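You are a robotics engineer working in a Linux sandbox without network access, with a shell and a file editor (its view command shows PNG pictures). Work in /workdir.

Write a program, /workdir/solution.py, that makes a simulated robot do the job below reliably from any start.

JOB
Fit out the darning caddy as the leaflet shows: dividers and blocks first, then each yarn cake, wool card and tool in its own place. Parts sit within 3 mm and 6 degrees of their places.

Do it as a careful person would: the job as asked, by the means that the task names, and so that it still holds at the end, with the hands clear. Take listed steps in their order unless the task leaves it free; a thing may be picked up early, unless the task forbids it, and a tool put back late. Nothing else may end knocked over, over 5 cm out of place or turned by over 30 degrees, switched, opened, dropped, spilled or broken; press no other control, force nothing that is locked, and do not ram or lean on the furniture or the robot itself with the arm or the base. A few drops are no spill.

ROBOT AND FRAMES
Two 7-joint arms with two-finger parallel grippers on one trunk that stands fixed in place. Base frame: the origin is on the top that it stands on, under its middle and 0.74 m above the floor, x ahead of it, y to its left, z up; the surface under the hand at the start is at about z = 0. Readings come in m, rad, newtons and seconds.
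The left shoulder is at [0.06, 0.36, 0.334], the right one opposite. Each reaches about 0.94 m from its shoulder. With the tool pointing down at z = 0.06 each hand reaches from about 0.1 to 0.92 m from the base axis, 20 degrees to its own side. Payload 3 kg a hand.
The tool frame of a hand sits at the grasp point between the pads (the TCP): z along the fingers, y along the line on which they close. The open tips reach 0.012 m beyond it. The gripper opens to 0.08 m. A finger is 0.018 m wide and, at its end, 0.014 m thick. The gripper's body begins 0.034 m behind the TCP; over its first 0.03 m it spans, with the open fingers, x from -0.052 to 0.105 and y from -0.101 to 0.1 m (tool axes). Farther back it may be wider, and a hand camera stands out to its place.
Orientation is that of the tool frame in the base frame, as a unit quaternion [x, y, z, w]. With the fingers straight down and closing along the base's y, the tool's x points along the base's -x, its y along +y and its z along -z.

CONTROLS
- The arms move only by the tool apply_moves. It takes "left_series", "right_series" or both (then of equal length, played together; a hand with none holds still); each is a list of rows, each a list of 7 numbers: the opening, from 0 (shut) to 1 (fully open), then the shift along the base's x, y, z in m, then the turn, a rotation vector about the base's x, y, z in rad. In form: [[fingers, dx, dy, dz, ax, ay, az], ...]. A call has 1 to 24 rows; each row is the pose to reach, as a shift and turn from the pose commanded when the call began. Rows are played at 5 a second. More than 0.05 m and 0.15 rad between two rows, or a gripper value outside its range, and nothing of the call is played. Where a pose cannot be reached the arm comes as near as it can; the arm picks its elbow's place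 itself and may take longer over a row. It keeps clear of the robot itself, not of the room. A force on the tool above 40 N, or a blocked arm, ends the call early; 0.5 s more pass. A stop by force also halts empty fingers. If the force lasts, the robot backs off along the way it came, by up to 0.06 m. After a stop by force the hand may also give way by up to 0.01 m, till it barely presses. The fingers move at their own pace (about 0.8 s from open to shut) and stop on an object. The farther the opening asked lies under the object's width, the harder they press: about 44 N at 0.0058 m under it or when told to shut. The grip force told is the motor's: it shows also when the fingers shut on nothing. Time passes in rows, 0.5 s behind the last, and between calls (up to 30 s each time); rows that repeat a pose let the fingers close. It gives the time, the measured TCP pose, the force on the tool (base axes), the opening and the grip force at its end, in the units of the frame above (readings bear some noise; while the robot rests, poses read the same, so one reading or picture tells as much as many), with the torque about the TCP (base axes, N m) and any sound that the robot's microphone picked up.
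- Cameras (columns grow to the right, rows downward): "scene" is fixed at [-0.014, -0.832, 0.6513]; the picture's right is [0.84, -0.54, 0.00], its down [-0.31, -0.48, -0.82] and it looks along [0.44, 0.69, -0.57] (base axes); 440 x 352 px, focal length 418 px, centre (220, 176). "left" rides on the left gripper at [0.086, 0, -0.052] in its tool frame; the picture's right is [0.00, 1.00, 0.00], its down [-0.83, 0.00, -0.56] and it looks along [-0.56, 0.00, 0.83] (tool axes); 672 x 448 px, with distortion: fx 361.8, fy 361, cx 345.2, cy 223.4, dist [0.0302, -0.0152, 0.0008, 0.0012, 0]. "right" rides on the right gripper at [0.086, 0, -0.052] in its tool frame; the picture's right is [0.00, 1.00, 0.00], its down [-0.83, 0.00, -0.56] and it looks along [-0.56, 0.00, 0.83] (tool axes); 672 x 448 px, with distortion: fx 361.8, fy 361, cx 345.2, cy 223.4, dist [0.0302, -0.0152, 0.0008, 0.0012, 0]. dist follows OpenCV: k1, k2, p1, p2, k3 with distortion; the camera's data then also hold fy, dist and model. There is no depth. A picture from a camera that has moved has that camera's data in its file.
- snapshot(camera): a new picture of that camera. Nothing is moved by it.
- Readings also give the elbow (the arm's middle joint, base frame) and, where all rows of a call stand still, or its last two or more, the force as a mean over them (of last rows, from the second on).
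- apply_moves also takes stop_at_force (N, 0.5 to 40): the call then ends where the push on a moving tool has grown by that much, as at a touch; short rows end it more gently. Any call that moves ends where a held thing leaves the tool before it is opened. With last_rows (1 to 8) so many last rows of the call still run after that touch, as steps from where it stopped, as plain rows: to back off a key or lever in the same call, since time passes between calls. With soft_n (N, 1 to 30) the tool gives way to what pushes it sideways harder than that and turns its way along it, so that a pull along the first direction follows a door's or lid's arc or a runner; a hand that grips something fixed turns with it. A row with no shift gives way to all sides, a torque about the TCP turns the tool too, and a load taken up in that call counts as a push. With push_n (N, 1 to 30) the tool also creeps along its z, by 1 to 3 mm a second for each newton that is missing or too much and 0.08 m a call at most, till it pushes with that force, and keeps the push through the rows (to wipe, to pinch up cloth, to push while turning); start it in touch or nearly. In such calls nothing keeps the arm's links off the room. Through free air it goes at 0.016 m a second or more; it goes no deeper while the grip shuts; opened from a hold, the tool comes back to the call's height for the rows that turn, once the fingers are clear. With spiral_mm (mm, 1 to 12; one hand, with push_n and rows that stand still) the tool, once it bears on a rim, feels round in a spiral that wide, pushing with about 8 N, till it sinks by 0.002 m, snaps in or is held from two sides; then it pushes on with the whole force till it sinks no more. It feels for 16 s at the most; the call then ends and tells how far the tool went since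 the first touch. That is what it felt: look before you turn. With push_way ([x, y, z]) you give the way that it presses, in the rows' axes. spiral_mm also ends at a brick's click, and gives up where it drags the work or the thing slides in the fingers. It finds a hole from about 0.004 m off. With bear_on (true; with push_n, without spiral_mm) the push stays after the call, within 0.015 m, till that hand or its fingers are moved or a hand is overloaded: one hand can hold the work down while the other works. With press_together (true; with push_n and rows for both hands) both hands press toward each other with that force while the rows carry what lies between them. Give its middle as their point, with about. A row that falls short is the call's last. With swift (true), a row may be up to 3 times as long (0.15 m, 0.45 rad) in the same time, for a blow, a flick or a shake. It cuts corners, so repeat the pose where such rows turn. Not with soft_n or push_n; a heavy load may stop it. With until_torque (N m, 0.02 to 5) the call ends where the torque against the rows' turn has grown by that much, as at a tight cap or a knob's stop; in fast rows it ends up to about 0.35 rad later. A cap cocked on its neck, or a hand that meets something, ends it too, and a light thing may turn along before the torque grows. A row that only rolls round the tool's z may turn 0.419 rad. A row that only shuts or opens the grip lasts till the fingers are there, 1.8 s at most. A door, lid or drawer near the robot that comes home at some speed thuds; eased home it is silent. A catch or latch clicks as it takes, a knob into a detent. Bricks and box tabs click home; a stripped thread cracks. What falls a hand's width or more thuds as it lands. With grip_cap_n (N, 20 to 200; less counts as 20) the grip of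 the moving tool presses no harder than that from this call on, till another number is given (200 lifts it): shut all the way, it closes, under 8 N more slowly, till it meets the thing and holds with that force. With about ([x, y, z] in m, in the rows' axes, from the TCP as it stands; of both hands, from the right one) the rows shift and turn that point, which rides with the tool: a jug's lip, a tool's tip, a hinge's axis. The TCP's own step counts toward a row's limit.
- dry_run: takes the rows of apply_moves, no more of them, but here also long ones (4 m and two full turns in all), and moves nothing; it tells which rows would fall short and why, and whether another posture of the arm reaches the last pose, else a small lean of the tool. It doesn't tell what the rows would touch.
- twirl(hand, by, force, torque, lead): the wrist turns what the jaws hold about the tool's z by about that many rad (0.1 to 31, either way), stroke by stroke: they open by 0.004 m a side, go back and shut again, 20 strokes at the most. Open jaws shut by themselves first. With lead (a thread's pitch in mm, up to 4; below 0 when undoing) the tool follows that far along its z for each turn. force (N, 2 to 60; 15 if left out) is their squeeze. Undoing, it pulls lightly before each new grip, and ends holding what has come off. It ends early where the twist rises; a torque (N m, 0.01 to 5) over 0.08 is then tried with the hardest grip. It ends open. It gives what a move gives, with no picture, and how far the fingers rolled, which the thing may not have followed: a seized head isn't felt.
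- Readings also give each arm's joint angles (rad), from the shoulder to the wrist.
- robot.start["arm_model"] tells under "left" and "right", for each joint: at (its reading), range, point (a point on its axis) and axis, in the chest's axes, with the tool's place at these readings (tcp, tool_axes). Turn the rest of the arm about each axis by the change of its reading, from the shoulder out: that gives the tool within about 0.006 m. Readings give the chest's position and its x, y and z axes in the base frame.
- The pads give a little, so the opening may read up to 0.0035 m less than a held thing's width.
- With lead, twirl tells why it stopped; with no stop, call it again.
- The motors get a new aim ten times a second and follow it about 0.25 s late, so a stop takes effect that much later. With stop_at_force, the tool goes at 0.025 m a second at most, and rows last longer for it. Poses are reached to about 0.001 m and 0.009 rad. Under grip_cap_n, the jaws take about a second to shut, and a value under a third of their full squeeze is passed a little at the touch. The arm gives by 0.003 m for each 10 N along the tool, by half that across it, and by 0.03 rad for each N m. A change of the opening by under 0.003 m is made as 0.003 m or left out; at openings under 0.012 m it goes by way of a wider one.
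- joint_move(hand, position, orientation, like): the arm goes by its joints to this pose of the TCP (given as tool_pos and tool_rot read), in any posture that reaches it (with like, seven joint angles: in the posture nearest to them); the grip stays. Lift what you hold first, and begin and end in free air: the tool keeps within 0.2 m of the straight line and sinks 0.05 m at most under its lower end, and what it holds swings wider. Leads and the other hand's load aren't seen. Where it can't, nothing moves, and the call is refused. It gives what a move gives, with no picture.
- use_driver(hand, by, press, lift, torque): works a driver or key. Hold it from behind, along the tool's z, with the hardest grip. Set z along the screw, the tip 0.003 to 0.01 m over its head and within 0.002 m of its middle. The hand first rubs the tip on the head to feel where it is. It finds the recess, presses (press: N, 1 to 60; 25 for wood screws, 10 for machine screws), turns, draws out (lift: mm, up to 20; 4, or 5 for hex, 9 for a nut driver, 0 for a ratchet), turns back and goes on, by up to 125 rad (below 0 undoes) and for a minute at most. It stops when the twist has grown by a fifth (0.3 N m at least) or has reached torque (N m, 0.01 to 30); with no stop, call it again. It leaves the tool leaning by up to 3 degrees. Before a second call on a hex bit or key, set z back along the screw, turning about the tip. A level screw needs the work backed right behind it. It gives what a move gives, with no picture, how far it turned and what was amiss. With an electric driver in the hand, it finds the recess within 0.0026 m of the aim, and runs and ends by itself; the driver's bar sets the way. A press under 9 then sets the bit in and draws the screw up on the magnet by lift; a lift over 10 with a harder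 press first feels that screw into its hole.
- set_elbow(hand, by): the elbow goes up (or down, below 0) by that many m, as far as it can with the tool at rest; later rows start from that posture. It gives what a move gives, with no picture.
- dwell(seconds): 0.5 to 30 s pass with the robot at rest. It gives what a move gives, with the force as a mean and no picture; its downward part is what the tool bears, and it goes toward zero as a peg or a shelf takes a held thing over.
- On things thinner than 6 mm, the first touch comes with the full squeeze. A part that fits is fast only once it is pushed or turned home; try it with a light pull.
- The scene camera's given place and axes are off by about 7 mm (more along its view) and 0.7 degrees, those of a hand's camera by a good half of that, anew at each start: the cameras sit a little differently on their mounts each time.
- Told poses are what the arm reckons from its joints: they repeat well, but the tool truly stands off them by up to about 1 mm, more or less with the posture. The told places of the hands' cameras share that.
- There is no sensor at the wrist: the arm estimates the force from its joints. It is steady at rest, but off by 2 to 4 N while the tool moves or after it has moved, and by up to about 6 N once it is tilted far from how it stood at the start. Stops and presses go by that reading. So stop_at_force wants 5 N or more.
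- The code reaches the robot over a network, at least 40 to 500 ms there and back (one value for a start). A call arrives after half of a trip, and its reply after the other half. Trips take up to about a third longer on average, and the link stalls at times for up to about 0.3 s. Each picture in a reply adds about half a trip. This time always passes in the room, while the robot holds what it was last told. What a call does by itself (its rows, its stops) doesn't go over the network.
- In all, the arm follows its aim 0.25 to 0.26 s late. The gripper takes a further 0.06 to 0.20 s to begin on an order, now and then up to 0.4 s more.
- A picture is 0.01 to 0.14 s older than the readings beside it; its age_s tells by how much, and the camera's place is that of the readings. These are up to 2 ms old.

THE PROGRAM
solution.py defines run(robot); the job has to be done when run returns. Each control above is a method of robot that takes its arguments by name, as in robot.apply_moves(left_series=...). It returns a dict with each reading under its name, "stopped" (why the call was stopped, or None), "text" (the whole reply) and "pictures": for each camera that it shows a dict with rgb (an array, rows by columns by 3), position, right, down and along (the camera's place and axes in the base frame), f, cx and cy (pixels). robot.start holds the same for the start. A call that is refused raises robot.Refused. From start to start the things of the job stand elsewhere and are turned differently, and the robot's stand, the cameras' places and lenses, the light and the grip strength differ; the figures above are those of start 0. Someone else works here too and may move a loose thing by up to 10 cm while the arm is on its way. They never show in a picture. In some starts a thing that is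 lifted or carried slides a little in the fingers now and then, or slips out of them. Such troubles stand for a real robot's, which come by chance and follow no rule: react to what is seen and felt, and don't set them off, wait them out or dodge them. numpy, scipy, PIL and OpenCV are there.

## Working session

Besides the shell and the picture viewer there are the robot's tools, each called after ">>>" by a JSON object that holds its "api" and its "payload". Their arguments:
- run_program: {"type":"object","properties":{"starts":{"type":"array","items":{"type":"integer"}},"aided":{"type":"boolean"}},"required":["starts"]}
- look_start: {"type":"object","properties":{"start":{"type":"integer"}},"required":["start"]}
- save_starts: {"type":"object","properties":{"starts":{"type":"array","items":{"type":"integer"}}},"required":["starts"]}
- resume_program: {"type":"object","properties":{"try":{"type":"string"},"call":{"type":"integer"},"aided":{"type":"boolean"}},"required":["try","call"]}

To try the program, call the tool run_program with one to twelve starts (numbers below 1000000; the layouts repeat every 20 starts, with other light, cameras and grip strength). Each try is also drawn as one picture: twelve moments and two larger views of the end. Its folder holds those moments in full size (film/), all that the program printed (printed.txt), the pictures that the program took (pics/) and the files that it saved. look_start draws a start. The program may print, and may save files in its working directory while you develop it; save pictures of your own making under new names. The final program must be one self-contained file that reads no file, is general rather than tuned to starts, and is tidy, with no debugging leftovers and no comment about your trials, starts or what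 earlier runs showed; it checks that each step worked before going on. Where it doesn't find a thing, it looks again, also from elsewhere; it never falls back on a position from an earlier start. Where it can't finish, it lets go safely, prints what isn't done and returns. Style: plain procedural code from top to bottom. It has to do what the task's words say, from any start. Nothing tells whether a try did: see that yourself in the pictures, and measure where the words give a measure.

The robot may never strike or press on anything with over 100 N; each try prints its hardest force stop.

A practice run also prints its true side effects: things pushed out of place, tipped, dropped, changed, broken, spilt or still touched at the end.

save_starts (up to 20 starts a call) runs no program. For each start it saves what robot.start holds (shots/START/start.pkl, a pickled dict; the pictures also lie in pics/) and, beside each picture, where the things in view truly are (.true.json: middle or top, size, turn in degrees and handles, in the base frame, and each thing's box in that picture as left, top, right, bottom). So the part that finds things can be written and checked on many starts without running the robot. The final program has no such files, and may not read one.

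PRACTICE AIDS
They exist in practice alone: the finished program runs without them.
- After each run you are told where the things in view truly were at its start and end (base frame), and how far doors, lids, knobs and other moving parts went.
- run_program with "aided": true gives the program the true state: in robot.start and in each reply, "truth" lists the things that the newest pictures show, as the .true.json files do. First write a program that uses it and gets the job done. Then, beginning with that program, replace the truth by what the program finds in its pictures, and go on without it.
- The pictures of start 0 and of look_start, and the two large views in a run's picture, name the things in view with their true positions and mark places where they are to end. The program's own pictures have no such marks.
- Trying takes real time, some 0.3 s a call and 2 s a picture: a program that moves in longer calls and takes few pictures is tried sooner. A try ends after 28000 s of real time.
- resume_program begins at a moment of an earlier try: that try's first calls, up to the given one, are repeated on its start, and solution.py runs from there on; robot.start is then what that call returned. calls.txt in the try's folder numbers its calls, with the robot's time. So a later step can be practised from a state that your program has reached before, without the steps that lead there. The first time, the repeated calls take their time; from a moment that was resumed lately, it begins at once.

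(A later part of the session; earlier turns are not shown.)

```bash
cd /workdir && cat src/p3_motion.py src/p4_survey.py
```

```text
# ---------------------------------------------------------------- driving the arms

SHOULDERS = {"left": np.array([60.0, 360, 334]), "right": np.array([60.0, -360, 334])}
OUTWARD = {"left": 1, "right": -1}
OTHER = {"left": "right", "right": "left"}
FULL_OPENING = 80.0
WRIST_ROOM = 65.0
DOWN = pose(turn=(0, 180, 0))


def tool_pose(point, yaw, pitch=0):
    """Fingers down; at yaw 0 the camera is on the robot's side, and a pitch makes it look more steeply."""
    return pose(point) @ spun(yaw) @ pose(turn=(0, pitch, 0)) @ DOWN


def note(reply):
    """Take over the readings of a reply; what a hand holds moves with it."""
    for side, hand in HANDS.items():
        hand["tool"] = pose(1000 * np.array(reply[f"{side}_tool_pos"]))
        hand["tool"][:3, :3] = Rotation.from_quat(reply[f"{side}_tool_rot"]).as_matrix()
        hand["opening"] = 1000 * reply[f"{side}_opening"]
        hand["force"] = np.array(reply[f"{side}_force"])
        hand["elbow"] = 1000 * np.array(reply[f"{side}_elbow"])
        if hand["holds"]:
            WORLD[hand["holds"]] = hand["tool"] @ hand["grasp"]
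    return reply


def check_loads():
    for hand in HANDS.values():
        if hand["holds"] and hand["opening"] < 0.4 * hand["width"]:
            name, hand["holds"] = hand["holds"], None
            raise RuntimeError(f"the {name} slipped out of the fingers")


def rows_for(side, poses):
    aim, fingers = HANDS[side]["aim"], HANDS[side]["fingers"] / FULL_OPENING
    return [[float(value) for value in (fingers, *(frame[:3, 3] - aim[:3, 3]) / 1000,
                                        *np.radians(turn_of(frame @ inverse(aim))))] for frame in poses]


def play(robot, side, poses, **options):
    """Lead a hand through poses; tells whether it got through without a stop."""
    hand, through = HANDS[side], True
    for first in range(0, len(poses), 22):
        batch = poses[first:first + 22]
        reply = note(robot.apply_moves(**{f"{side}_series": rows_for(side, batch)}, **options))
        through = not reply["stopped"] and "out of reach" not in reply["text"]
        hand["aim"] = batch[-1] if through else hand["tool"]
        if not through:
            break
    check_loads()
    return through


def straight(start, goal, step):
    """The poses on the straight way to a goal, so many mm apart."""
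    shift, turn = goal[:3, 3] - start[:3, 3], turn_of(goal @ inverse(start))
    count = int(max(length(shift) / step, length(turn) / min(7, step))) + 1
    return [pose(share * shift) @ turned(start, share * turn, start[:3, 3])
            for share in np.arange(1, count + 1) / count]


def glide(robot, side, goal, step, **options):
    return play(robot, side, straight(HANDS[side]["aim"], goal, step), **options)


def rest(robot, seconds=1.0):
    note(robot.dwell(seconds=seconds))
    check_loads()


def set_fingers(robot, side, opening, **options):
    HANDS[side]["fingers"] = float(np.clip(opening, 0, FULL_OPENING))
    play(robot, side, [HANDS[side]["aim"]] * 2, **options)


def shift_hand(robot, side, motion):
    """Make a small, exact move. The joints stick, so the hand hops up and comes down to its new aim."""
    aim = motion @ HANDS[side]["aim"]
    play(robot, side, [pose(share * np.array([1.5, 1.5, 5])) @ turned(aim, share * UP, aim[:3, 3])
                       for share in (1, 1, 0.6, 0.3, 0.1, 0)])
    rest(robot, 0.6)


def take_view(robot, side):
    return make_view(side, robot.snapshot(camera=side)["pictures"][side])


# ---------------------------------------------------------------- keeping clear

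def polar(side, tool):
    """A tool pose as the shoulder has it: reach, direction, height, twist of the wrist, and two leans."""
    offset, upright = tool[:3, 3] - SHOULDERS[side], tool @ inverse(DOWN)
    quaternion = Rotation.from_matrix(upright[:3, :3]).as_quat()
    yaw = 2 * np.degrees(np.arctan2(quaternion[2], quaternion[3]))
    twist = wrapped(yaw - bearing(offset) + 45 * OUTWARD[side])
    return np.array([length(offset[:2]), bearing(offset), tool[2, 3], twist, *turn_of(spun(-yaw) @ upright)[:2]])


def from_polar(side, values):
    reach, direction, height, twist, *lean = values
    point = SHOULDERS[side] * (1, 1, 0) + reach * heading(direction) + height * UP
    return pose(point) @ spun(twist + direction - 45 * OUTWARD[side]) @ pose(turn=(*lean, 0)) @ DOWN


def wrist_of(side, tool):
    """The wrist lies behind the hand and off its axis, on the side that faces the shoulder's foot."""
    flange = tool[:3, 3] - 207 * tool[:3, 2]
    back = (SHOULDERS[side] - flange) * (1, 1, 0)
    return flange + 88 * unit(back - (back @ tool[:3, 2]) * tool[:3, 2])


def strain(side, tool):
    """0 for a pose that comes easily to an arm, 1 for one at the end of its range."""
    arm = wrist_of(side, tool) - SHOULDERS[side]
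    bend = angle_between(tool[:3, 2], unit(arm) - 0.6 * UP)
    return max(0, (290 - length(arm[:2])) / 90, (length(arm) - 640) / 65,
               (abs(polar(side, tool)[3]) - 110) / 45, (bend - 95) / 30)


def reachable(robot, side, poses):
    """Ask the robot whether the arm can follow these poses."""
    picks = np.unique(np.linspace(0, len(poses) - 1, 24).round().astype(int))
    reply = robot.dry_run(**{f"{side}_series": rows_for(side, [poses[index] for index in picks])})
    return f"{side} hand would fall short" not in reply


def world_cloud(without=()):
    """Points on all things, and on the sides of the prop under the leaflet."""
    clouds = [carry(frame, shape_of(name)["cloud"]) for name, frame in WORLD.items() if name not in ("board", *without)]
    if "leaflet" in WORLD:
        rims = carry(WORLD["leaflet"], lattice(range(0, 323, 8), (-210, 210), [0]))
        clouds += [rims * (1, 1, share) for share in np.linspace(0, 1, 25)]
    return np.vstack([np.zeros((0, 3))] + clouds)


def wall():
    """How far ahead the arms may go: the leaflet's top edge stands at the wall."""
    return carry(WORLD["leaflet"], (323, 0, 0))[0] if "leaflet" in WORLD else 715.0


def floor_under(points):
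    if "board" not in WORLD:
        return np.full(points.shape[:-1], BOARD_TOP)
    local = carry(inverse(WORLD["board"]), points)[..., :2]
    return BOARD_TOP * np.all(np.abs(local) < SHAPES["board"]["half"][:2] + 3, axis=-1)


def hand_corners(tool, opening):
    return carry(tool, np.array(hand_boxes(opening))[:, lattice(*[(0, 1)] * 3).astype(int), (0, 1, 2)])


def hand_gap(tool, opening, cloud, most=20):
    """The least distance from a hand to the table, the wall and a cloud of points, up to a limit."""
    corners = hand_corners(tool, opening)
    gap = min(most, np.min(corners[..., 2] - floor_under(corners)), wall() - corners[..., 0].max())
    spans = np.stack([corners.min(axis=1) - most, corners.max(axis=1) + most], axis=1)
    cloud = cloud[within(cloud, [(spans.min(axis=(0, 1)), spans.max(axis=(0, 1)))])]
    for (low, high), span in zip(hand_boxes(opening), spans):
        near = carry(inverse(tool), cloud[within(cloud, [span])])
        beyond = np.maximum(low - near, near - high)
        gap = np.min(length(np.maximum(beyond, 0)) + np.minimum(beyond.max(axis=1), 0), initial=gap)
    return gap


def wrist_balls(side, tool):
    """Centres of balls that cover the wrist joint and the forearm's end."""
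    wrist = wrist_of(side, tool)
    return wrist + np.outer((-75, 0, 75), unit(np.cross(tool[:3, 2], wrist - tool[:3, 3])))


def wrist_is_clear(side, tool, cloud):
    balls = wrist_balls(side, tool)
    near = cloud[within(cloud, [(balls.min(axis=0) - WRIST_ROOM, balls.max(axis=0) + WRIST_ROOM)])]
    gaps = [*length(near[:, None] - balls).ravel(), *(balls[:, 2] - BOARD_TOP), *(wall() - balls[:, 0])]
    return min(gaps) > WRIST_ROOM


def is_free(side, tool, cloud):
    return hand_gap(tool, FULL_OPENING, cloud) > 15 and wrist_is_clear(side, tool, cloud)


def part_gap(name, frame):
    """The least distance from a part in this pose to anything else."""
    points = shape_of(name)["cloud"]
    points = carry(frame, points[::1 + len(points) // 500])
    solids = [solid for other in WORLD if other != name for solid in solids_of(other)
              if length(solid[0][:2, 3] - frame[:2, 3]) < length(solid[1]) + 130]
    return min(distances(points, solids).min(), points[:, 2].min())


def arm_balls(side, tool, elbow=None):
    """Centres of balls, 45 mm in radius, that cover a hand and its forearm."""
    wrist = wrist_of(side, tool)
    elbow = (wrist + SHOULDERS[side]) / 2 + 220 * UP if elbow is None else elbow
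    hand = [(0, y, z) for y in (-70, -25, 25, 70) for z in (-75, -15 - abs(y) / 2)]
    hand += [(70, 0, -60), *[(x, y, z) for x in (-20, 20) for y in (-20, 20) for z in (-130, -185, -240)]]
    forearm = np.linspace(wrist, elbow, 8)[:, None] + 22 * lattice((-1, 1), (-1, 1), (0,))
    return np.vstack([carry(tool, hand), forearm.reshape(-1, 3)])


def arms_gap(side, tool):
    other = HANDS[OTHER[side]]
    return length(arm_balls(side, tool)[:, None] - arm_balls(OTHER[side], other["tool"], other["elbow"])).min() - 90


def route(side, start, goal):
    """The lowest way that keeps hand and load clear of things: up, round the shoulder, and down."""
    hand = HANDS[side]
    cloud = world_cloud([hand["holds"]])
    first, last = polar(side, start), polar(side, goal)
    change = np.abs(last - first)
    count = int(max(length(np.array([change[0], change[2], np.radians(change[1]) * max(first[0], last[0])])) / 35,
                    (change[1] + change[3] + length(change[4:])) / 7)) + 1
    opening = max(hand["opening"], hand["fingers"])

    def clear(tool):
        back = pose((-20, 0, 0)) if foremost(tool) > wall() - 20 else np.eye(4)
        return (hand_gap(back @ tool, opening, cloud) > 14 and wrist_is_clear(side, back @ tool, cloud)
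                and not (hand["holds"] and part_gap(hand["holds"], tool @ hand["grasp"]) < 18))

    def foremost(tool):
        return max(hand_corners(tool, opening)[..., 0].max(), wrist_balls(side, tool)[:, 0].max() + WRIST_ROOM)

    values = np.linspace(first, last, count + 1)
    for row in values[1:-1]:
        while foremost(from_polar(side, row)) > wall() - 15:
            row[0] -= 5
    hanging = carry(hand["grasp"], shape_of(hand["holds"])["cloud"])[:, 2].max() if hand["holds"] else 12
    height = max(min(first[2], last[2]), 320 * ("leaflet" not in WORLD), (100 + hanging) * (count > 2))
    for index in range(count + 1):
        while height < 440 and not clear(raised(from_polar(side, values[index]), max(0, height - values[index, 2]))):
            height += 8
    values[:, 2] = np.maximum(values[:, 2], height)
    across = [from_polar(side, row) for row in values]
    return [*straight(start, across[0], 25), *[step for pair in zip(across, across[1:]) for step in straight(*pair, 45)],
            *straight(across[-1], goal, 25)]


def parking(side):
    return tool_pose((340, 640 * OUTWARD[side], 350), 20 * OUTWARD[side])


def make_way(robot, side, way):
    """Park the other hand if it stands too near to the way that a hand is to take."""
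    other = OTHER[side]
    if min(arms_gap(side, tool) for tool in way) < min(25, arms_gap(side, way[0]) - 3):
        if not play(robot, other, route(other, HANDS[other]["aim"], parking(other))):
            raise RuntimeError(f"the {other} hand is in the way")


def travel(robot, side, goal):
    """Bring a hand to a pose in free air."""
    way = route(side, HANDS[side]["aim"], goal)
    make_way(robot, side, way)
    if not play(robot, side, way):
        raise RuntimeError(f"the {side} hand was stopped on its way")


def viewpoints(side, point, distance, pitches):
    """Tool poses from which a hand's camera has a point in the free part of its picture."""
    for yaw, pitch in itertools.product(range(0, 360, 15), pitches):
        tool = tool_pose((0, 0, 0), yaw, pitch)
        camera = tool @ HANDS[side]["mount"]
        yield pose(point - carry(camera, (0, -0.08 * distance, distance))) @ tool


def look_from(robot, side, tool):
    travel(robot, side, tool)
    rest(robot)
    return take_view(robot, side)


# ---------------------------------------------------------------- finding the things

# How far a pose may be off: along x, y, z and about them.
LEVEL_PLAY = (3, 3, 0.5, 0.15, 0.15, 2)
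STANDING_PLAY = (2, 2, 0.5, 1.5, 1.5, 3)
LOOSE_PLAY = (3, 3, 4, 8, 8, 8)

UPRIGHT = (0, 0, 0)
STAND_FLOOR = 13.0


def tilt_of(name):
    return angle_between(WORLD[name][:3, 2], UP)


def is_lying(frame):
    return frame[2, 2] < 0.65


def fallen_tilts(name):
    if KIND[name] in ROUND:
        return [(0, 102 if KIND[name] == "mushroom" else 90, 0)]
    if KIND[name] in FLAT:
        return [(90, 0, 0)]
    return [(90, 0, 0), (0, 90, 0), (180, 0, 0)]


def ground(views, name):
    """Take a loose part that is nearly upright to be exactly so, and a lying cake to have tipped off the board."""
    frame, floor = WORLD[name], floor_under(WORLD[name][:3, 3])
    if tilt_of(name) < 7 and abs(frame[2, 3] - floor) < 5:
        WORLD[name] = pose((*middle_of(name)[:2], floor)) @ spun(bearing(frame[:3, 0]))
        fit(views, {name: (2, 2, 0.2, 0.2, 0.2, 3)})
    elif KIND[name] == "cake" and is_lying(frame) and "board" in WORLD:
        outward = (carry(inverse(WORLD["board"]), middle_of(name)) / SHAPES["board"]["half"])[:2] ** 5
        if frame[:2, 2] @ outward < 0:
            WORLD[name] = turned(frame, 180 * frame[:3, 0], middle_of(name))


def find(views, name, middle=(450, 0), span=(300, 640), fallen=False, least=SURE):
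    """Search the views for a thing, round a point. Flat parts, tools and blocks count as upright unless fallen."""
    kind = KIND[name]
    if kind in ("board", "basket", "leaflet"):
        tilt = (0, -55, 0) if kind == "leaflet" else UPRIGHT
        rests = resting(name, [tilt], [0], range(-12, 13, 2))
        return locate(views, name, [rests], middle, span, (4, 4, 0.3, 0.1, 0.1, 1.5), least)
    if name not in SEAT:
        return locate(views, name, [resting(name, [UPRIGHT], [BOARD_TOP])], middle, span, LEVEL_PLAY, least)
    if kind in IN_STANDS and not fallen:
        return locate(views, name, [resting(name, [UPRIGHT], [STAND_FLOOR])], middle, span, STANDING_PLAY, least)
    tilts = [UPRIGHT] + (fallen_tilts(name) if fallen or kind in ROUND else [])
    found = locate(views, name, [resting(name, [tilt], [6]) for tilt in tilts], middle, span, LOOSE_PLAY, least)
    if found:
        ground(views, name)
    return found


def overviews(robot, places=((375, 430), (375, 220), (375, 0))):
    """Views from high up: each empty hand takes them on its own side."""
    tool = tool_pose((0, 0, 0), 0, 25)
    return [look_from(robot, side, pose((x, y * OUTWARD[side], 440) - (tool @ hand["mount"])[:3, 3]) @ tool)
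            for side, hand in HANDS.items() if not hand["holds"] for x, y in places]


def look_at(robot, side, point, distance, pitch, yaw):
    """A view of a point, from as near the wished yaw as the arm can have it."""
    tools = [tool for tool in viewpoints(side, point, distance, (pitch, pitch + 20)) if strain(side, tool) < 0.9]
    cloud = world_cloud()
    for tool in sorted(tools, key=lambda tool: length(turn_of(tool @ inverse(tool_pose(point, yaw, pitch)))))[:8]:
        if is_free(side, tool, cloud) and reachable(robot, side, route(side, HANDS[side]["aim"], tool)):
            return [look_from(robot, side, tool)]
    return []


def face_label(views):
    """Turn the caddy's pose so that its x points away from the side that bears the label."""
    paper = []
    for end in (-1, 1):
        points = carry(WORLD["caddy"], lattice([72.1 * end], range(-25, 26, 5), range(14, 27, 4)))
        shares = [0]
        for view in views:
            eye, pixels = camera_of(view)[:3, 3], project(view, points)[0]
            if end * unit(eye - points[0]) @ WORLD["caddy"][:3, 0] > 0.25 and framed(view, pixels).all():
                colours = sample(view["rgb"], pixels[None])[0] * HANDS[view["side"]]["gains"]
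                shares.append(np.median(colours.min(axis=1) / (colours.max(axis=1) + 1)))
        paper.append(max(shares))
    if paper[1] > paper[0] + 0.15 and paper[0] > 0:
        WORLD["caddy"] = WORLD["caddy"] @ spun(180)


def survey(robot):
    """Look the table over, calibrate both cameras on the caddy, and find all things."""
    for side in sorted(HANDS, key=lambda side: -HANDS[side]["tool"][1, 3] * OUTWARD[side]):
        travel(robot, side, parking(side))
    wide = overviews(robot)
    if not find(wide, "caddy"):
        wide += overviews(robot, ((450, 330), (450, 110)))
        if not find(wide, "caddy"):
            raise RuntimeError("the caddy is not to be seen")
    find(wide, "leaflet", (680, 0), (200, 450))
    near = [view for side in ("right", "left") for yaw, pitch in ((0, 30), (0, 0), (80, 10), (160, 10))
            for view in look_at(robot, side, middle_of("caddy"), 270, pitch, -yaw * OUTWARD[side])]
    for view in wide + near:
        align_view(view, "caddy", (5, 5, 4, 0.5, 0.5, 1.5))
        view.pop("field", None)
    fit(wide + near, {"caddy": (20, 20, 0.7, 0.1, 0.1, 5)}, exact=(), calibrate=True)
    if find(wide, "leaflet", (680, 0), (200, 450)):
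        for side in HANDS:
            balance_colours(wide + near, side)
    face_label(near)
    for name in ("board", "first stand", "second stand"):
        find(wide, name)
    find(wide, "basket", (400, 650), (200, 200))
    for name in ("slotted block", "drilled block", "rack"):
        find(wide + near, name)
    for name in SEAT:
        if name not in WORLD:
            look_for(robot, wide, name)


def look_for(robot, views, name):
    """Find a part: in the views at hand, else by closer looks at its stands, else by new overviews."""
    if "divider" in name and homes_of(name) and find(views, name, middle_of("rack"), (60, 60)):
        return True
    if "divider" not in name and find(views, name):
        return True
    for home in homes_of(name):
        side = "left" if middle_of(home)[1] > 0 else "right"
        closer = [view for yaw in (0, 90) for view in look_at(robot, side, middle_of(home) + 30 * UP, 270, 0,
                                                              -yaw * OUTWARD[side])]
        if find(closer, name, middle_of(home), (110, 110)):
            return True
    if find(views, name, fallen=True):
        return True
    views = overviews(robot, ((400, 520), (450, 330), (450, 110), (330, 60)))
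    return find(views, name, fallen=True) or (KIND[name] in IN_STANDS and find(views, name))


def in_view(views, name):
    """Whether the views show enough of a thing to tell if it is there."""
    return any(seen and len(seen["points"]) > 25 and len(seen_skin(view, name)) > 25
               for view in views for seen in [seen_edges(view, name)])


def follow_changes(views, names):
    """Look for those of the loose things that the views do not show where they were."""
    for name in names:
        if name in WORLD and name not in PLACED and not holder_of(name) and in_view(views, name):
            known = dict(WORLD)
            gone = support(views, name) < SURE and refine(views, name, STANDING_PLAY) < SURE
            WORLD.update(known)
            if gone:
                find(views, name, middle_of(name), (125, 125), least=1.8 * SURE)


def look_again(robot, name):
    """After a surprise: look the table over, and find the part that is being worked on afresh."""
    views = overviews(robot)
    if not holder_of(name):
        WORLD.pop(name, None)
    follow_changes(views, ["caddy", "rack", "first stand", "second stand", *SEAT])
    return name in WORLD or look_for(robot, views, name)
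```

```bash
cd /workdir && cat src/p5_job.py
```

```text
# ---------------------------------------------------------------- choosing a grip

# The ways to take each kind: the width in the fingers, the spot on the part (x, z), and the hand's yaw.
GRIPS = {"long divider": [(4, 0, 42, 0), (40, 0, 47, 90)],
         "short divider": [(4, 0, 41, 0), (4, 17, 32, 0), (4, -17, 32, 0), (25, 0, 47, 90)],
         "slotted block": [(54, 0, 44, 0), (58, 0, 44, 90)], "drilled block": [(54, 0, 44, 0), (58, 0, 44, 90)],
         "cake": [(49, 0, 44.5, 0)], "mushroom": [(19, 0, 66, 0)], "card": [(3, 0, 64, 0)],
         "tool": [(12, 0, 57, 0)], "needle case": [(16, 0, 65, 0)]}
# For round parts that lie on their sides: the width, and the spot along the axis.
LYING_GRIPS = {"cake": [(49, 30), (49, 40)], "mushroom": [(19, 62), (19, 72), (50, 8)], "tool": [(12, 50)],
               "needle case": [(16, 60)]}
NEARLY_UPRIGHT = pose((0, 0, 4), (0, -15, 0))


def steadied(name):
    """The pose for which a grip is chosen: upright if the part nearly is, a round one with its y level."""
    frame = WORLD[name]
    if tilt_of(name) < 6:
        hold = GRIPS[KIND[name]][0][2] * UP
        return pose(carry(frame, hold) - hold) @ spun(bearing(frame[:3, 0]))
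    if KIND[name] in ROUND:
        return frame @ spun(bearing(frame[2, :2]))
    return frame


def spin_between(frame, other):
    """The turn about its own z that brings a pose nearest to another."""
    relative = inverse(frame) @ other
    return np.degrees(np.arctan2(relative[1, 0] - relative[0, 1], relative[0, 0] + relative[1, 1]))


def off_floor(tool):
    """A tool pose, raised as far as its finger tips need."""
    tips = carry(tool, lattice((-9, 9), (-25, 25), [12]))
    return raised(tool, max(0, 2.5 + np.max(floor_under(tips) - tips[:, 2])))


def grips_of(name, start):
    """Tool poses in the frame of a part, each with the width that the fingers meet and its cost."""
    kind = KIND[name]
    if kind in ROUND and is_lying(start):
        tools = [(start @ tool_pose(z * UP, yaw, pitch), width)
                 for (width, z), yaw, pitch in itertools.product(LYING_GRIPS[kind], (0, 180), range(-135, 136, 5))]
        return [(inverse(start) @ off_floor(tool), width, 1 + tool[2, 2]) for tool, width in tools if tool[2, 2] < -0.5]
    turns = np.arange(0, 360, 7.5 if kind in ROUND else 180)
    return [(tool_pose((x, 0, z), yaw + turn, pitch), width, abs(pitch) / 20 + (kind in FLAT and yaw == 90))
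            for (width, x, z, yaw), turn, pitch in itertools.product(GRIPS[kind], turns, range(-40, 41, 10))]


def seat_of(name, frame=None):
    """A part's place, in that turn about its axis which looks the same and is nearest to its pose."""
    holder, place = SEAT[name]
    seat = WORLD[holder] @ place
    if KIND[name] == "short divider" and "long divider" in PLACED:
        slack = carry(inverse(WORLD["caddy"]), carry(WORLD["long divider"], (place[1, 3] * np.sign(
            WORLD["long divider"][:3, 0] @ WORLD["caddy"][:3, 1]), 0, 0))) - place[:3, 3]
        seat = WORLD["caddy"] @ pose(np.clip(slack, -0.6, 0.6) * (0.5, 0.5, 0)) @ place
    spin = spin_between(seat, WORLD[name] if frame is None else frame)
    if KIND[name] in ROUND:
        return seat @ spun(spin)
    return seat @ spun(180 * (abs(spin) > 90 and KIND[name] != "drilled block"))


def spins_of(name):
    kind = KIND[name]
    return np.arange(0, 360, 7.5) if kind in ROUND else [0] if kind == "drilled block" else [0, 180]


def room_at(name, points):
    return distances(points + 10 * UP, [solid for other in WORLD if other not in (name, "board")
                                        for solid in solids_of(other)])


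def free_spots(name):
    """Points on the open board for a part, the best first."""
    spots = carry(WORLD["board"], lattice(range(-135, 136, 30), range(-405, 406, 30), [0])) * (1, 1, 0)
    spots = spots[(length(spots - middle_of(name)) > 50) & (room_at(name, spots + BOARD_TOP * UP) > 55)] + BOARD_TOP * UP
    return spots[np.argsort(length(spots - middle_of(name)) - 4 * np.minimum(room_at(name, spots), 110))][:25:5]


def finger_room(tool, width, spares, cloud):
    """The cost of having open fingers round a part there, and the opening that suits."""
    for cost, spare in enumerate(spares):
        opening = float(np.clip(width + spare, 12.5, FULL_OPENING))
        gap = hand_gap(tool, opening, cloud, 8)
        if gap > 1.2:
            return 0.5 * cost + (8 - gap) / 8, opening
    return np.inf, None


def effort(side, tool, cloud):
    """The cost of bringing a hand to a pose; endless if the arm cannot, or if its wrist has no room."""
    load = strain(side, tool)
    if load > 1.1 or not wrist_is_clear(side, tool, cloud):
        return np.inf
    crossing = max(0, -OUTWARD[side] * tool[1, 3]) / 250
    return max(1.5 * load, 9 * load - 4.5) + crossing + abs(polar(side, tool)[3]) / 400


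def alike(first, second):
    change = inverse(first) @ second
    return length(turn_of(change)) < 12 and length(change[:3, 3]) < 50


def takings(name, start, grips):
    """The ways in which either hand can take a part in a pose."""
    cloud, own = world_cloud([name]), raised(np.eye(4), 500)
    for grip, width, grip_cost in grips:
        efforts = {side: effort(side, start @ grip, cloud) for side in HANDS}
        if min(efforts.values()) < np.inf and hand_gap(own @ grip, width + 7, carry(own, shape_of(name)["cloud"])) > 0.3:
            cost, opening = finger_room(start @ grip, width, (24, 14, 7), cloud)
            for side in HANDS:
                misses = sum(miss["name"] == name and miss["side"] == side and alike(miss["grip"], grip) for miss in MISSES)
                if cost + efforts[side] < np.inf:
                    yield {"name": name, "side": side, "start": start, "grip": grip, "width": width, "opening": opening,
                           "cost": cost + efforts[side] + grip_cost + misses}


def ending(side, tool, width, drops, cloud):
    """What it costs a hand to let go in a pose, how far above it that has to be, and the opening."""
    load = effort(side, tool, cloud)
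    for drop in drops if load < np.inf else []:
        cost, release = finger_room(raised(tool, drop), width, (14, 8, 4), cloud)
        if cost < np.inf:
            return load + cost + drop / 4, drop, release
    return np.inf, None, None


def plans_for(name, goals, final):
    """All ways to take a part and let it go at one of the goals (pose and cost), the best first."""
    cloud, start = world_cloud([name]), steadied(name)
    plans, endings = [], {}
    for taking, (goal, goal_cost) in itertools.product(takings(name, start, grips_of(name, start)), goals):
        tool = goal @ taking["grip"]
        key = (taking["side"], *np.round(tool.ravel(), 2))
        if key not in endings:
            endings[key] = ending(taking["side"], tool, taking["width"], (0, 4, 8, 12) if final else (0,), cloud)
        cost, drop, release = endings[key]
        plans.append({**taking, "cost": taking["cost"] + cost + goal_cost, "goal": goal, "drop": drop,
                      "release": release, "final": final})
    return sorted((plan for plan in plans if plan["cost"] < np.inf), key=lambda plan: plan["cost"])


def plans_to_seat(name):
    """Only the parts that cannot stand alone go straight from lying to their places."""
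    if is_lying(WORLD[name]) and KIND[name] not in IN_STANDS:
        return []
    keeps_turn = KIND[name] in IN_STANDS and "divider" not in name
    return plans_for(name, [(seat_of(name) @ spun(spin), keeps_turn * (spin != 0)) for spin in spins_of(name)], True)


def plans_to_stand(name):
    """A lying part may be let go a little short of upright: it rights itself."""
    if KIND[name] in IN_STANDS:
        return []
    stances = [(np.eye(4), 0), (NEARLY_UPRIGHT, 1)][:1 + (KIND[name] in ROUND and is_lying(WORLD[name]))]
    return plans_for(name, [(pose(spot) @ spun(spin) @ stance, 0.1 * rank + cost) for stance, cost in stances
                            for rank, spot in enumerate(free_spots(name)) for spin in range(0, 360, 30)], False)


def plans_to_lay(name):
    """A round part that lies where it cannot be stood up is first laid where it can."""
    if KIND[name] not in ROUND or not is_lying(WORLD[name]):
        return []
    goals = []
    for spot, rest in itertools.product(free_spots(name), resting(name, fallen_tilts(name), [0], range(0, 360, 45))):
        goal = pose(spot) @ rest @ spun(180)
        grips = [option for option in grips_of(name, goal)
                 if hand_gap(raised(NEARLY_UPRIGHT, BOARD_TOP) @ option[0], FULL_OPENING, np.zeros((0, 3))) > 8]
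        cost = min((taking["cost"] for taking in takings(name, goal, grips)), default=np.inf)
        goals += [(goal, cost)] if cost < np.inf and part_gap(name, raised(goal, 10)) > 9 else []
    return plans_for(name, goals, False)


def without_flaw(robot, plans):
    """Ask the robot about the first plan; if it falls short, leave out all plans with the same flaw."""
    side, take, leave = plans[0]["side"], *(plans[0][end] @ plans[0]["grip"] for end in ("start", "goal"))
    stops = [HANDS[side]["aim"], raised(take, 110), take, raised(take, 110), raised(leave, 110), leave]
    way = [from_polar(side, row) for first, last in zip(stops, stops[1:])
           for row in np.linspace(polar(side, first), polar(side, last), 5)[1:]]
    make_way(robot, side, way)
    for end, tool, count in (("start", take, 12), ("goal", leave, 20)):
        if not reachable(robot, side, way[:count]):
            return [plan for plan in plans if plan["side"] != side or not alike(plan[end] @ plan["grip"], tool)]
    return plans


def choose_plan(robot, name):
    """A plan that ends in the part's place if there is one, else one that leaves it handier on the board."""
    for planner in (plans_to_seat, plans_to_stand, plans_to_lay):
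        plans = planner(name)
        while plans:
            plan, plans = plans[0], without_flaw(robot, plans)
            if plans and plans[0] is plan:
                return plan
    raise RuntimeError(f"neither hand can take the {name} as it lies")


# ---------------------------------------------------------------- taking a part

def still_there(view, name):
    """Measure a loose part, and its stand, afresh in a close view; tells whether it is where it was thought to be."""
    known, stand = dict(WORLD), carrier_of(name)
    play = ((2, 2, 1, 2, 2, 4) if tilt_of(name) > 7 else (0.7, 1, 0.2, 2, 0.2, 0.3) if KIND[name] in FLAT
            else (1, 1, 0.2, 1, 1, 3) if KIND[name] in IN_STANDS else (2, 2, 0.2, 0.2, 0.2, 3))
    if not stand or refine([view], stand, (2, 2, 0.3, 0.1, 0.1, 1.2)) > SURE:
        if refine([view], name, play) > SURE and length(WORLD[name][:3, 3] - known[name][:3, 3]) < 10:
            return True
    WORLD.update(known)
    return False


def take(robot, name, plan):
    side = plan["side"]
    hand, start = HANDS[side], steadied(name)
    hand["fingers"] = max(plan["opening"], 30)
    travel(robot, side, raised(start @ plan["grip"], 50))
    set_fingers(robot, side, plan["opening"])
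    view = take_view(robot, side)
    if not still_there(view, name):
        raise RuntimeError(f"the {name} is not where it was")
    follow_changes([view], [other for other in SEAT if KIND[other] not in IN_STANDS])
    target = steadied(name) @ spun(spin_between(steadied(name), start) * (KIND[name] in ROUND)) @ plan["grip"]
    if hand_gap(target, plan["opening"], world_cloud([name])) < 0.3:
        raise RuntimeError(f"there is no room for the fingers round the {name}")
    glide(robot, side, raised(target, 30), 10)
    if not glide(robot, side, target, 4, stop_at_force=9):
        raise RuntimeError(f"the fingers met something on their way to the {name}")
    set_fingers(robot, side, 0, grip_cap_n=30)
    if not plan["width"] - 3.5 < hand["opening"] < plan["width"] + 4 or hand["opening"] < 1:
        raise RuntimeError(f"the fingers did not close on the {name}")
    hand.update(holds=name, width=plan["width"], grasp=inverse(plan["grip"]), plan=plan)
    WORLD[name] = hand["tool"] @ hand["grasp"]
    glide(robot, side, raised(hand["aim"], 30), 5)


# ---------------------------------------------------------------- putting a part in its place

IN_HAND_PLAY = (2.5, 0.8, 2.5, 1, 3, 0.5)
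SLIDING_PLAYS = (IN_HAND_PLAY, (3, 0.8, 7, 2, 4, 0.5), (7, 0.8, 7, 1, 5, 0.5), (4, 0.8, 5, 2, 12, 0.5))
TRACKING_PLAY = (0.8, 0.4, 0.8, 0.6, 1.5, 0.3)
SEATED_PLAY = (1.5, 1.5, 1.5, 2.5, 2.5, 0.7)
# How well the foot of each kind is lined up before it goes down.
FINE = {"long divider": 0.6, "short divider": 0.6, "slotted block": 0.8, "drilled block": 0.8, "cake": 1.0,
        "mushroom": 1.0, "card": 0.6, "tool": 0.45, "needle case": 0.45}


def foot_offsets(name):
    """For the corners of a part's foot: how far they are from their places, in the axes of the place."""
    half = shape_of(name)["half"] * (0.3 if KIND[name] in ROUND else 1)
    corners = lattice((-half[0], half[0]), (-half[1], half[1]), [0])
    return carry(inverse(seat_of(name)) @ WORLD[name], corners) - corners


def doubt(views, name):
    """How unsure the foot of a part would remain after fitting it to these views."""
    knowledge = np.eye(6) / 9
    for view in views:
        seen = seen_edges(view, name)
        if seen:
            levers = leverage(seen, WORLD[name]) * seen["weight"][:, None]
            knowledge += levers.T @ levers / 6
    return np.sqrt(np.diag(inverse(knowledge))[:5] @ (1, 1, 0.3, 0.3, 0.3))


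def post_watcher(robot, view, name):
    """Bring the free hand to where its camera best adds to the view of the hand that holds a part."""
    holder, side = HANDS[view["side"]], OTHER[view["side"]]
    hand, cloud = HANDS[side], world_cloud()
    point = (WORLD[name][:3, 3] + seat_of(name)[:3, 3]) / 2 + 5 * UP
    hands = hand_solids(holder["tool"], holder["opening"], 1.5)
    options = []
    for tool in [hand["aim"], *viewpoints(side, point, 290, (-25, -10)), *viewpoints(side, point, 350, (-25,))]:
        if strain(side, tool) < 0.6 and arms_gap(side, tool) > 35 and is_free(side, tool, cloud):
            planned = {**view, "side": side, "told": tool @ hand["mount"], "error": np.eye(4),
                       "hands": hands + hand_solids(tool, FULL_OPENING, 1.5, "fingers")}
            cost = doubt([view, planned], name) + 0.1 * doubt([planned], "caddy") + 0.03 * effort(side, tool, cloud)
            options.append((cost * (0.92 if tool is hand["aim"] else 1), tool))
    for _, tool in sorted(options, key=lambda option: option[0])[:10]:
        if tool is hand["aim"] and hand["fingers"] == FULL_OPENING:
            return
        hand["fingers"] = FULL_OPENING
        way = route(side, hand["aim"], tool)
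        if min(arms_gap(side, step) for step in way) > 20 and reachable(robot, side, way):
            play(robot, side, way)
            return rest(robot)


def settle(views, name, plays):
    """Fit a part within the first of the plays, or within another one if that suits much better."""
    frame, results = WORLD[name], []
    for play in plays:
        WORLD[name] = frame
        results.append((refine(views, name, play) - 0.08 * bool(results), WORLD[name]))
    WORLD[name] = max(results, key=lambda result: result[0])[1]


def measure(robot, side, name, *plays):
    """Fit a part and the things that take it to new views of both hands; gives the part's support."""
    views = [take_view(robot, side), take_view(robot, OTHER[side])]
    if in_view(views[1:], "caddy"):
        align_view(views[1], "caddy", (1.2, 1.2, 1, 0.1, 0.1, 0.3))
    settle(views, name, plays)
    plays = {"caddy": (1.5, 1.5, 0.8, 0.15, 0.15, 0.7), name: plays[0]}
    if SEAT[name][0] != "caddy":
        plays[SEAT[name][0]] = (0.5, 0.5, 0.2, 0.2, 0.2, 0.7)
    elif KIND[name] == "short divider":
        plays["long divider"] = (0.3, 0.3, 0.2, 0.5, 0.5, 0.2)
    fit(views, plays, exact=(side,))
    if HANDS[side]["holds"]:
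        HANDS[side]["grasp"] = inverse(HANDS[side]["tool"]) @ WORLD[name]
    return support(views, name)


def rim_height(name):
    """How far above its place a part comes to the narrow part of its way in."""
    seat = seat_of(name)
    narrow = max(1.6, part_gap(name, raised(seat, 8)) + 0.6)
    return next(height for height in range(60, 7, -1) if part_gap(name, raised(seat, height)) < narrow) - 1


def line_up(robot, side, name, height):
    """Hold a part right over its place, at a height."""
    for _ in range(4):
        shift_hand(robot, side, raised(seat_of(name), height) @ inverse(WORLD[name]))
        if measure(robot, side, name, TRACKING_PLAY, *SLIDING_PLAYS[:2]) < 0.4 * SURE:
            raise RuntimeError(f"the {name} is not to be seen in the fingers")
        offsets = foot_offsets(name)
        if np.abs(offsets[:, :2]).max() < FINE[KIND[name]] and np.ptp(offsets[:, 2]) < 1.5:
            return


def wiggle(robot, side, name, size):
    """Feel round in growing circles, with the push that the hand has."""
    aim, foot = HANDS[side]["aim"], WORLD[name][:3, 3]
    twist = 0 if KIND[name] in ROUND else np.degrees(0.7 * size / shape_of(name)["half"][0])
    play(robot, side, [pose(size * share * heading(67 * step))
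                       @ turned(aim, twist * share * np.sin(0.45 * step) * UP, foot)
                       for step, share in enumerate([*np.linspace(0.4, 1, 19), 0.5, 0, 0])])


def lower(robot, side, name, height, step, **options):
    glide(robot, side, raised(HANDS[side]["aim"], height - foot_offsets(name)[:, 2].mean()), step, **options)


def enter(robot, side, name, rim):
    """Lower a part that is lined up past the rim of its place; tells whether it was seen to go in."""
    lower(robot, side, name, rim - 3, 0.8)
    for size in (0, 1.0, 1.6):
        if size:
            wiggle(robot, side, name, size)
        rest(robot, 0.5)
        measure(robot, side, name, TRACKING_PLAY, IN_HAND_PLAY)
        if foot_offsets(name)[:, 2].max() < rim - 1.2:
            return True
    return False


def sink(robot, side, name, height):
    """Lower a part that has gone in to a height over its place; tells whether it got there."""
    for size in (0, 1.0, 1.6):
        if size:
            glide(robot, side, raised(HANDS[side]["aim"], -2), 1)
            wiggle(robot, side, name, size)
            rest(robot, 0.5)
            measure(robot, side, name, TRACKING_PLAY, IN_HAND_PLAY)
        lower(robot, side, name, height, 2, stop_at_force=8)
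        if foot_offsets(name)[:, 2].mean() < height + 4.5:
            return True
    return False


def insert(robot, name, plan):
    side, hand = plan["side"], HANDS[plan["side"]]
    goal, rim = seat_of(name, plan["goal"]), rim_height(name)
    travel(robot, side, raised(goal, rim + 22) @ inverse(hand["grasp"]))
    rest(robot)
    view = take_view(robot, side)
    if refine([view], "caddy", (2, 2, 0.3, 0.05, 0.05, 1)) < SURE:
        raise RuntimeError("the caddy is not where it was")
    post_watcher(robot, view, name)
    for _ in range(3):
        if measure(robot, side, name, *SLIDING_PLAYS) < 0.5 * SURE:
            raise RuntimeError(f"the {name} is not to be seen in the fingers")
        glide(robot, side, raised(seat_of(name), rim + 10) @ inverse(hand["grasp"]), 3)
        line_up(robot, side, name, rim + 3)
        if enter(robot, side, name, rim) and sink(robot, side, name, plan["drop"]):
            return
        lower(robot, side, name, rim + 12, 3)
        rest(robot)
    raise RuntimeError(f"the {name} does not go into its place")


def set_down(robot, name, goal):
    side = holder_of(name)
    hand = HANDS[side]
    travel(robot, side, raised(goal @ inverse(hand["grasp"]), 35))
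    rest(robot)
    settle([take_view(robot, side)], name, SLIDING_PLAYS)
    hand["grasp"] = inverse(hand["tool"]) @ WORLD[name]
    glide(robot, side, raised(goal @ inverse(hand["grasp"]), 22), 4)
    glide(robot, side, raised(hand["aim"], -26), 1.5, stop_at_force=6)


def let_go(robot, side, opening):
    hand = HANDS[side]
    hand["holds"] = None
    set_fingers(robot, side, opening)
    glide(robot, side, raised(hand["aim"], 25), 5)
    glide(robot, side, raised(hand["aim"], 30), 15)
    rest(robot)


def in_place(name):
    """Cakes and the mushroom have room to stand off; all else is right once it is down in its place."""
    error = inverse(seat_of(name)) @ WORLD[name]
    middle = shape_of(name)["middle"]
    offset = carry(error, middle) - middle
    roomy = KIND[name] in ("cake", "mushroom")
    return (length(offset[:2]) < (2.4 if roomy else 4.5) and offset[2] < 2.8
            and length(turn_of(error)) < (5 if roomy else 8))


# ---------------------------------------------------------------- the job

def move_part(robot, name):
    """Take a part, unless it is held already, and bring it to its place or stand it up on the board."""
    if not holder_of(name):
        MISSES.append(choose_plan(robot, name))
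        take(robot, name, MISSES[-1])
    plan = HANDS[holder_of(name)]["plan"]
    if plan["final"]:
        insert(robot, name, plan)
    else:
        set_down(robot, name, plan["goal"])
    let_go(robot, plan["side"], plan["release"])
    if plan["final"]:
        WORLD[name] = seat_of(name)
        if measure(robot, plan["side"], name, SEATED_PLAY) < 0.6 * SURE:
            raise RuntimeError(f"the {name} is not to be seen in its place")
        if in_place(name):
            PLACED.append(name)
    elif not look_again(robot, name):
        raise RuntimeError(f"the {name} is not to be seen where it was put down")


def back_off(robot):
    """Lift both hands clear of whatever they are near; empty fingers that are shut open a little first."""
    for side, hand in HANDS.items():
        if not hand["holds"] and hand["fingers"] == 0:
            set_fingers(robot, side, max(hand["opening"] + 6, 12.5))
        if hand["aim"][2, 3] < 170:
            glide(robot, side, raised(hand["aim"], 55), 6)


def put_back(robot, name):
    """Return a held part to where it was taken from."""
    plan = HANDS[holder_of(name)]["plan"]
    set_down(robot, name, plan["start"])
    let_go(robot, plan["side"], plan["opening"])


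def fit_part(robot, name):
    """Work on one part until it has been seen in its place; tells whether that came about."""
    trouble = name not in WORLD
    for attempt in range(8):
        try:
            if trouble:
                back_off(robot)
                if holder_of(name) and attempt % 3 == 0:
                    put_back(robot, name)
                if not look_again(robot, name):
                    raise RuntimeError(f"the {name} is not to be found")
            trouble = False
            move_part(robot, name)
        except (RuntimeError, robot.Refused) as error:
            print(f"Trouble with the {name}: {error}.")
            trouble = True
        if name in PLACED:
            return True
    return False


def withdraw(robot):
    """Let go of what is still held, and take both hands out of the way."""
    back_off(robot)
    for side, hand in HANDS.items():
        if hand["holds"]:
            put_back(robot, hand["holds"])
    for side in sorted(HANDS, key=lambda side: -HANDS[side]["tool"][1, 3] * OUTWARD[side]):
        travel(robot, side, parking(side))


def run(robot):
    for state in (WORLD, PLACED, MISSES):
        state.clear()
    HANDS.update({side: {"holds": None, "fix": np.eye(4), "gains": np.ones(3)} for side in OTHER})
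    note(robot.start)
    for side, hand in HANDS.items():
        hand.update(aim=hand["tool"], fingers=FULL_OPENING,
                    mount=inverse(hand["tool"]) @ told_camera(robot.start["pictures"][side]))
    try:
        survey(robot)
        for name in SEAT:
            if not fit_part(robot, name):
                break
        withdraw(robot)
    except (RuntimeError, robot.Refused) as error:
        print(f"Stopped: {error}.")
    missing = [name for name in SEAT if name not in PLACED]
    print(f"Not done: {', '.join(missing)}." if missing else "All parts are in their places.")
```

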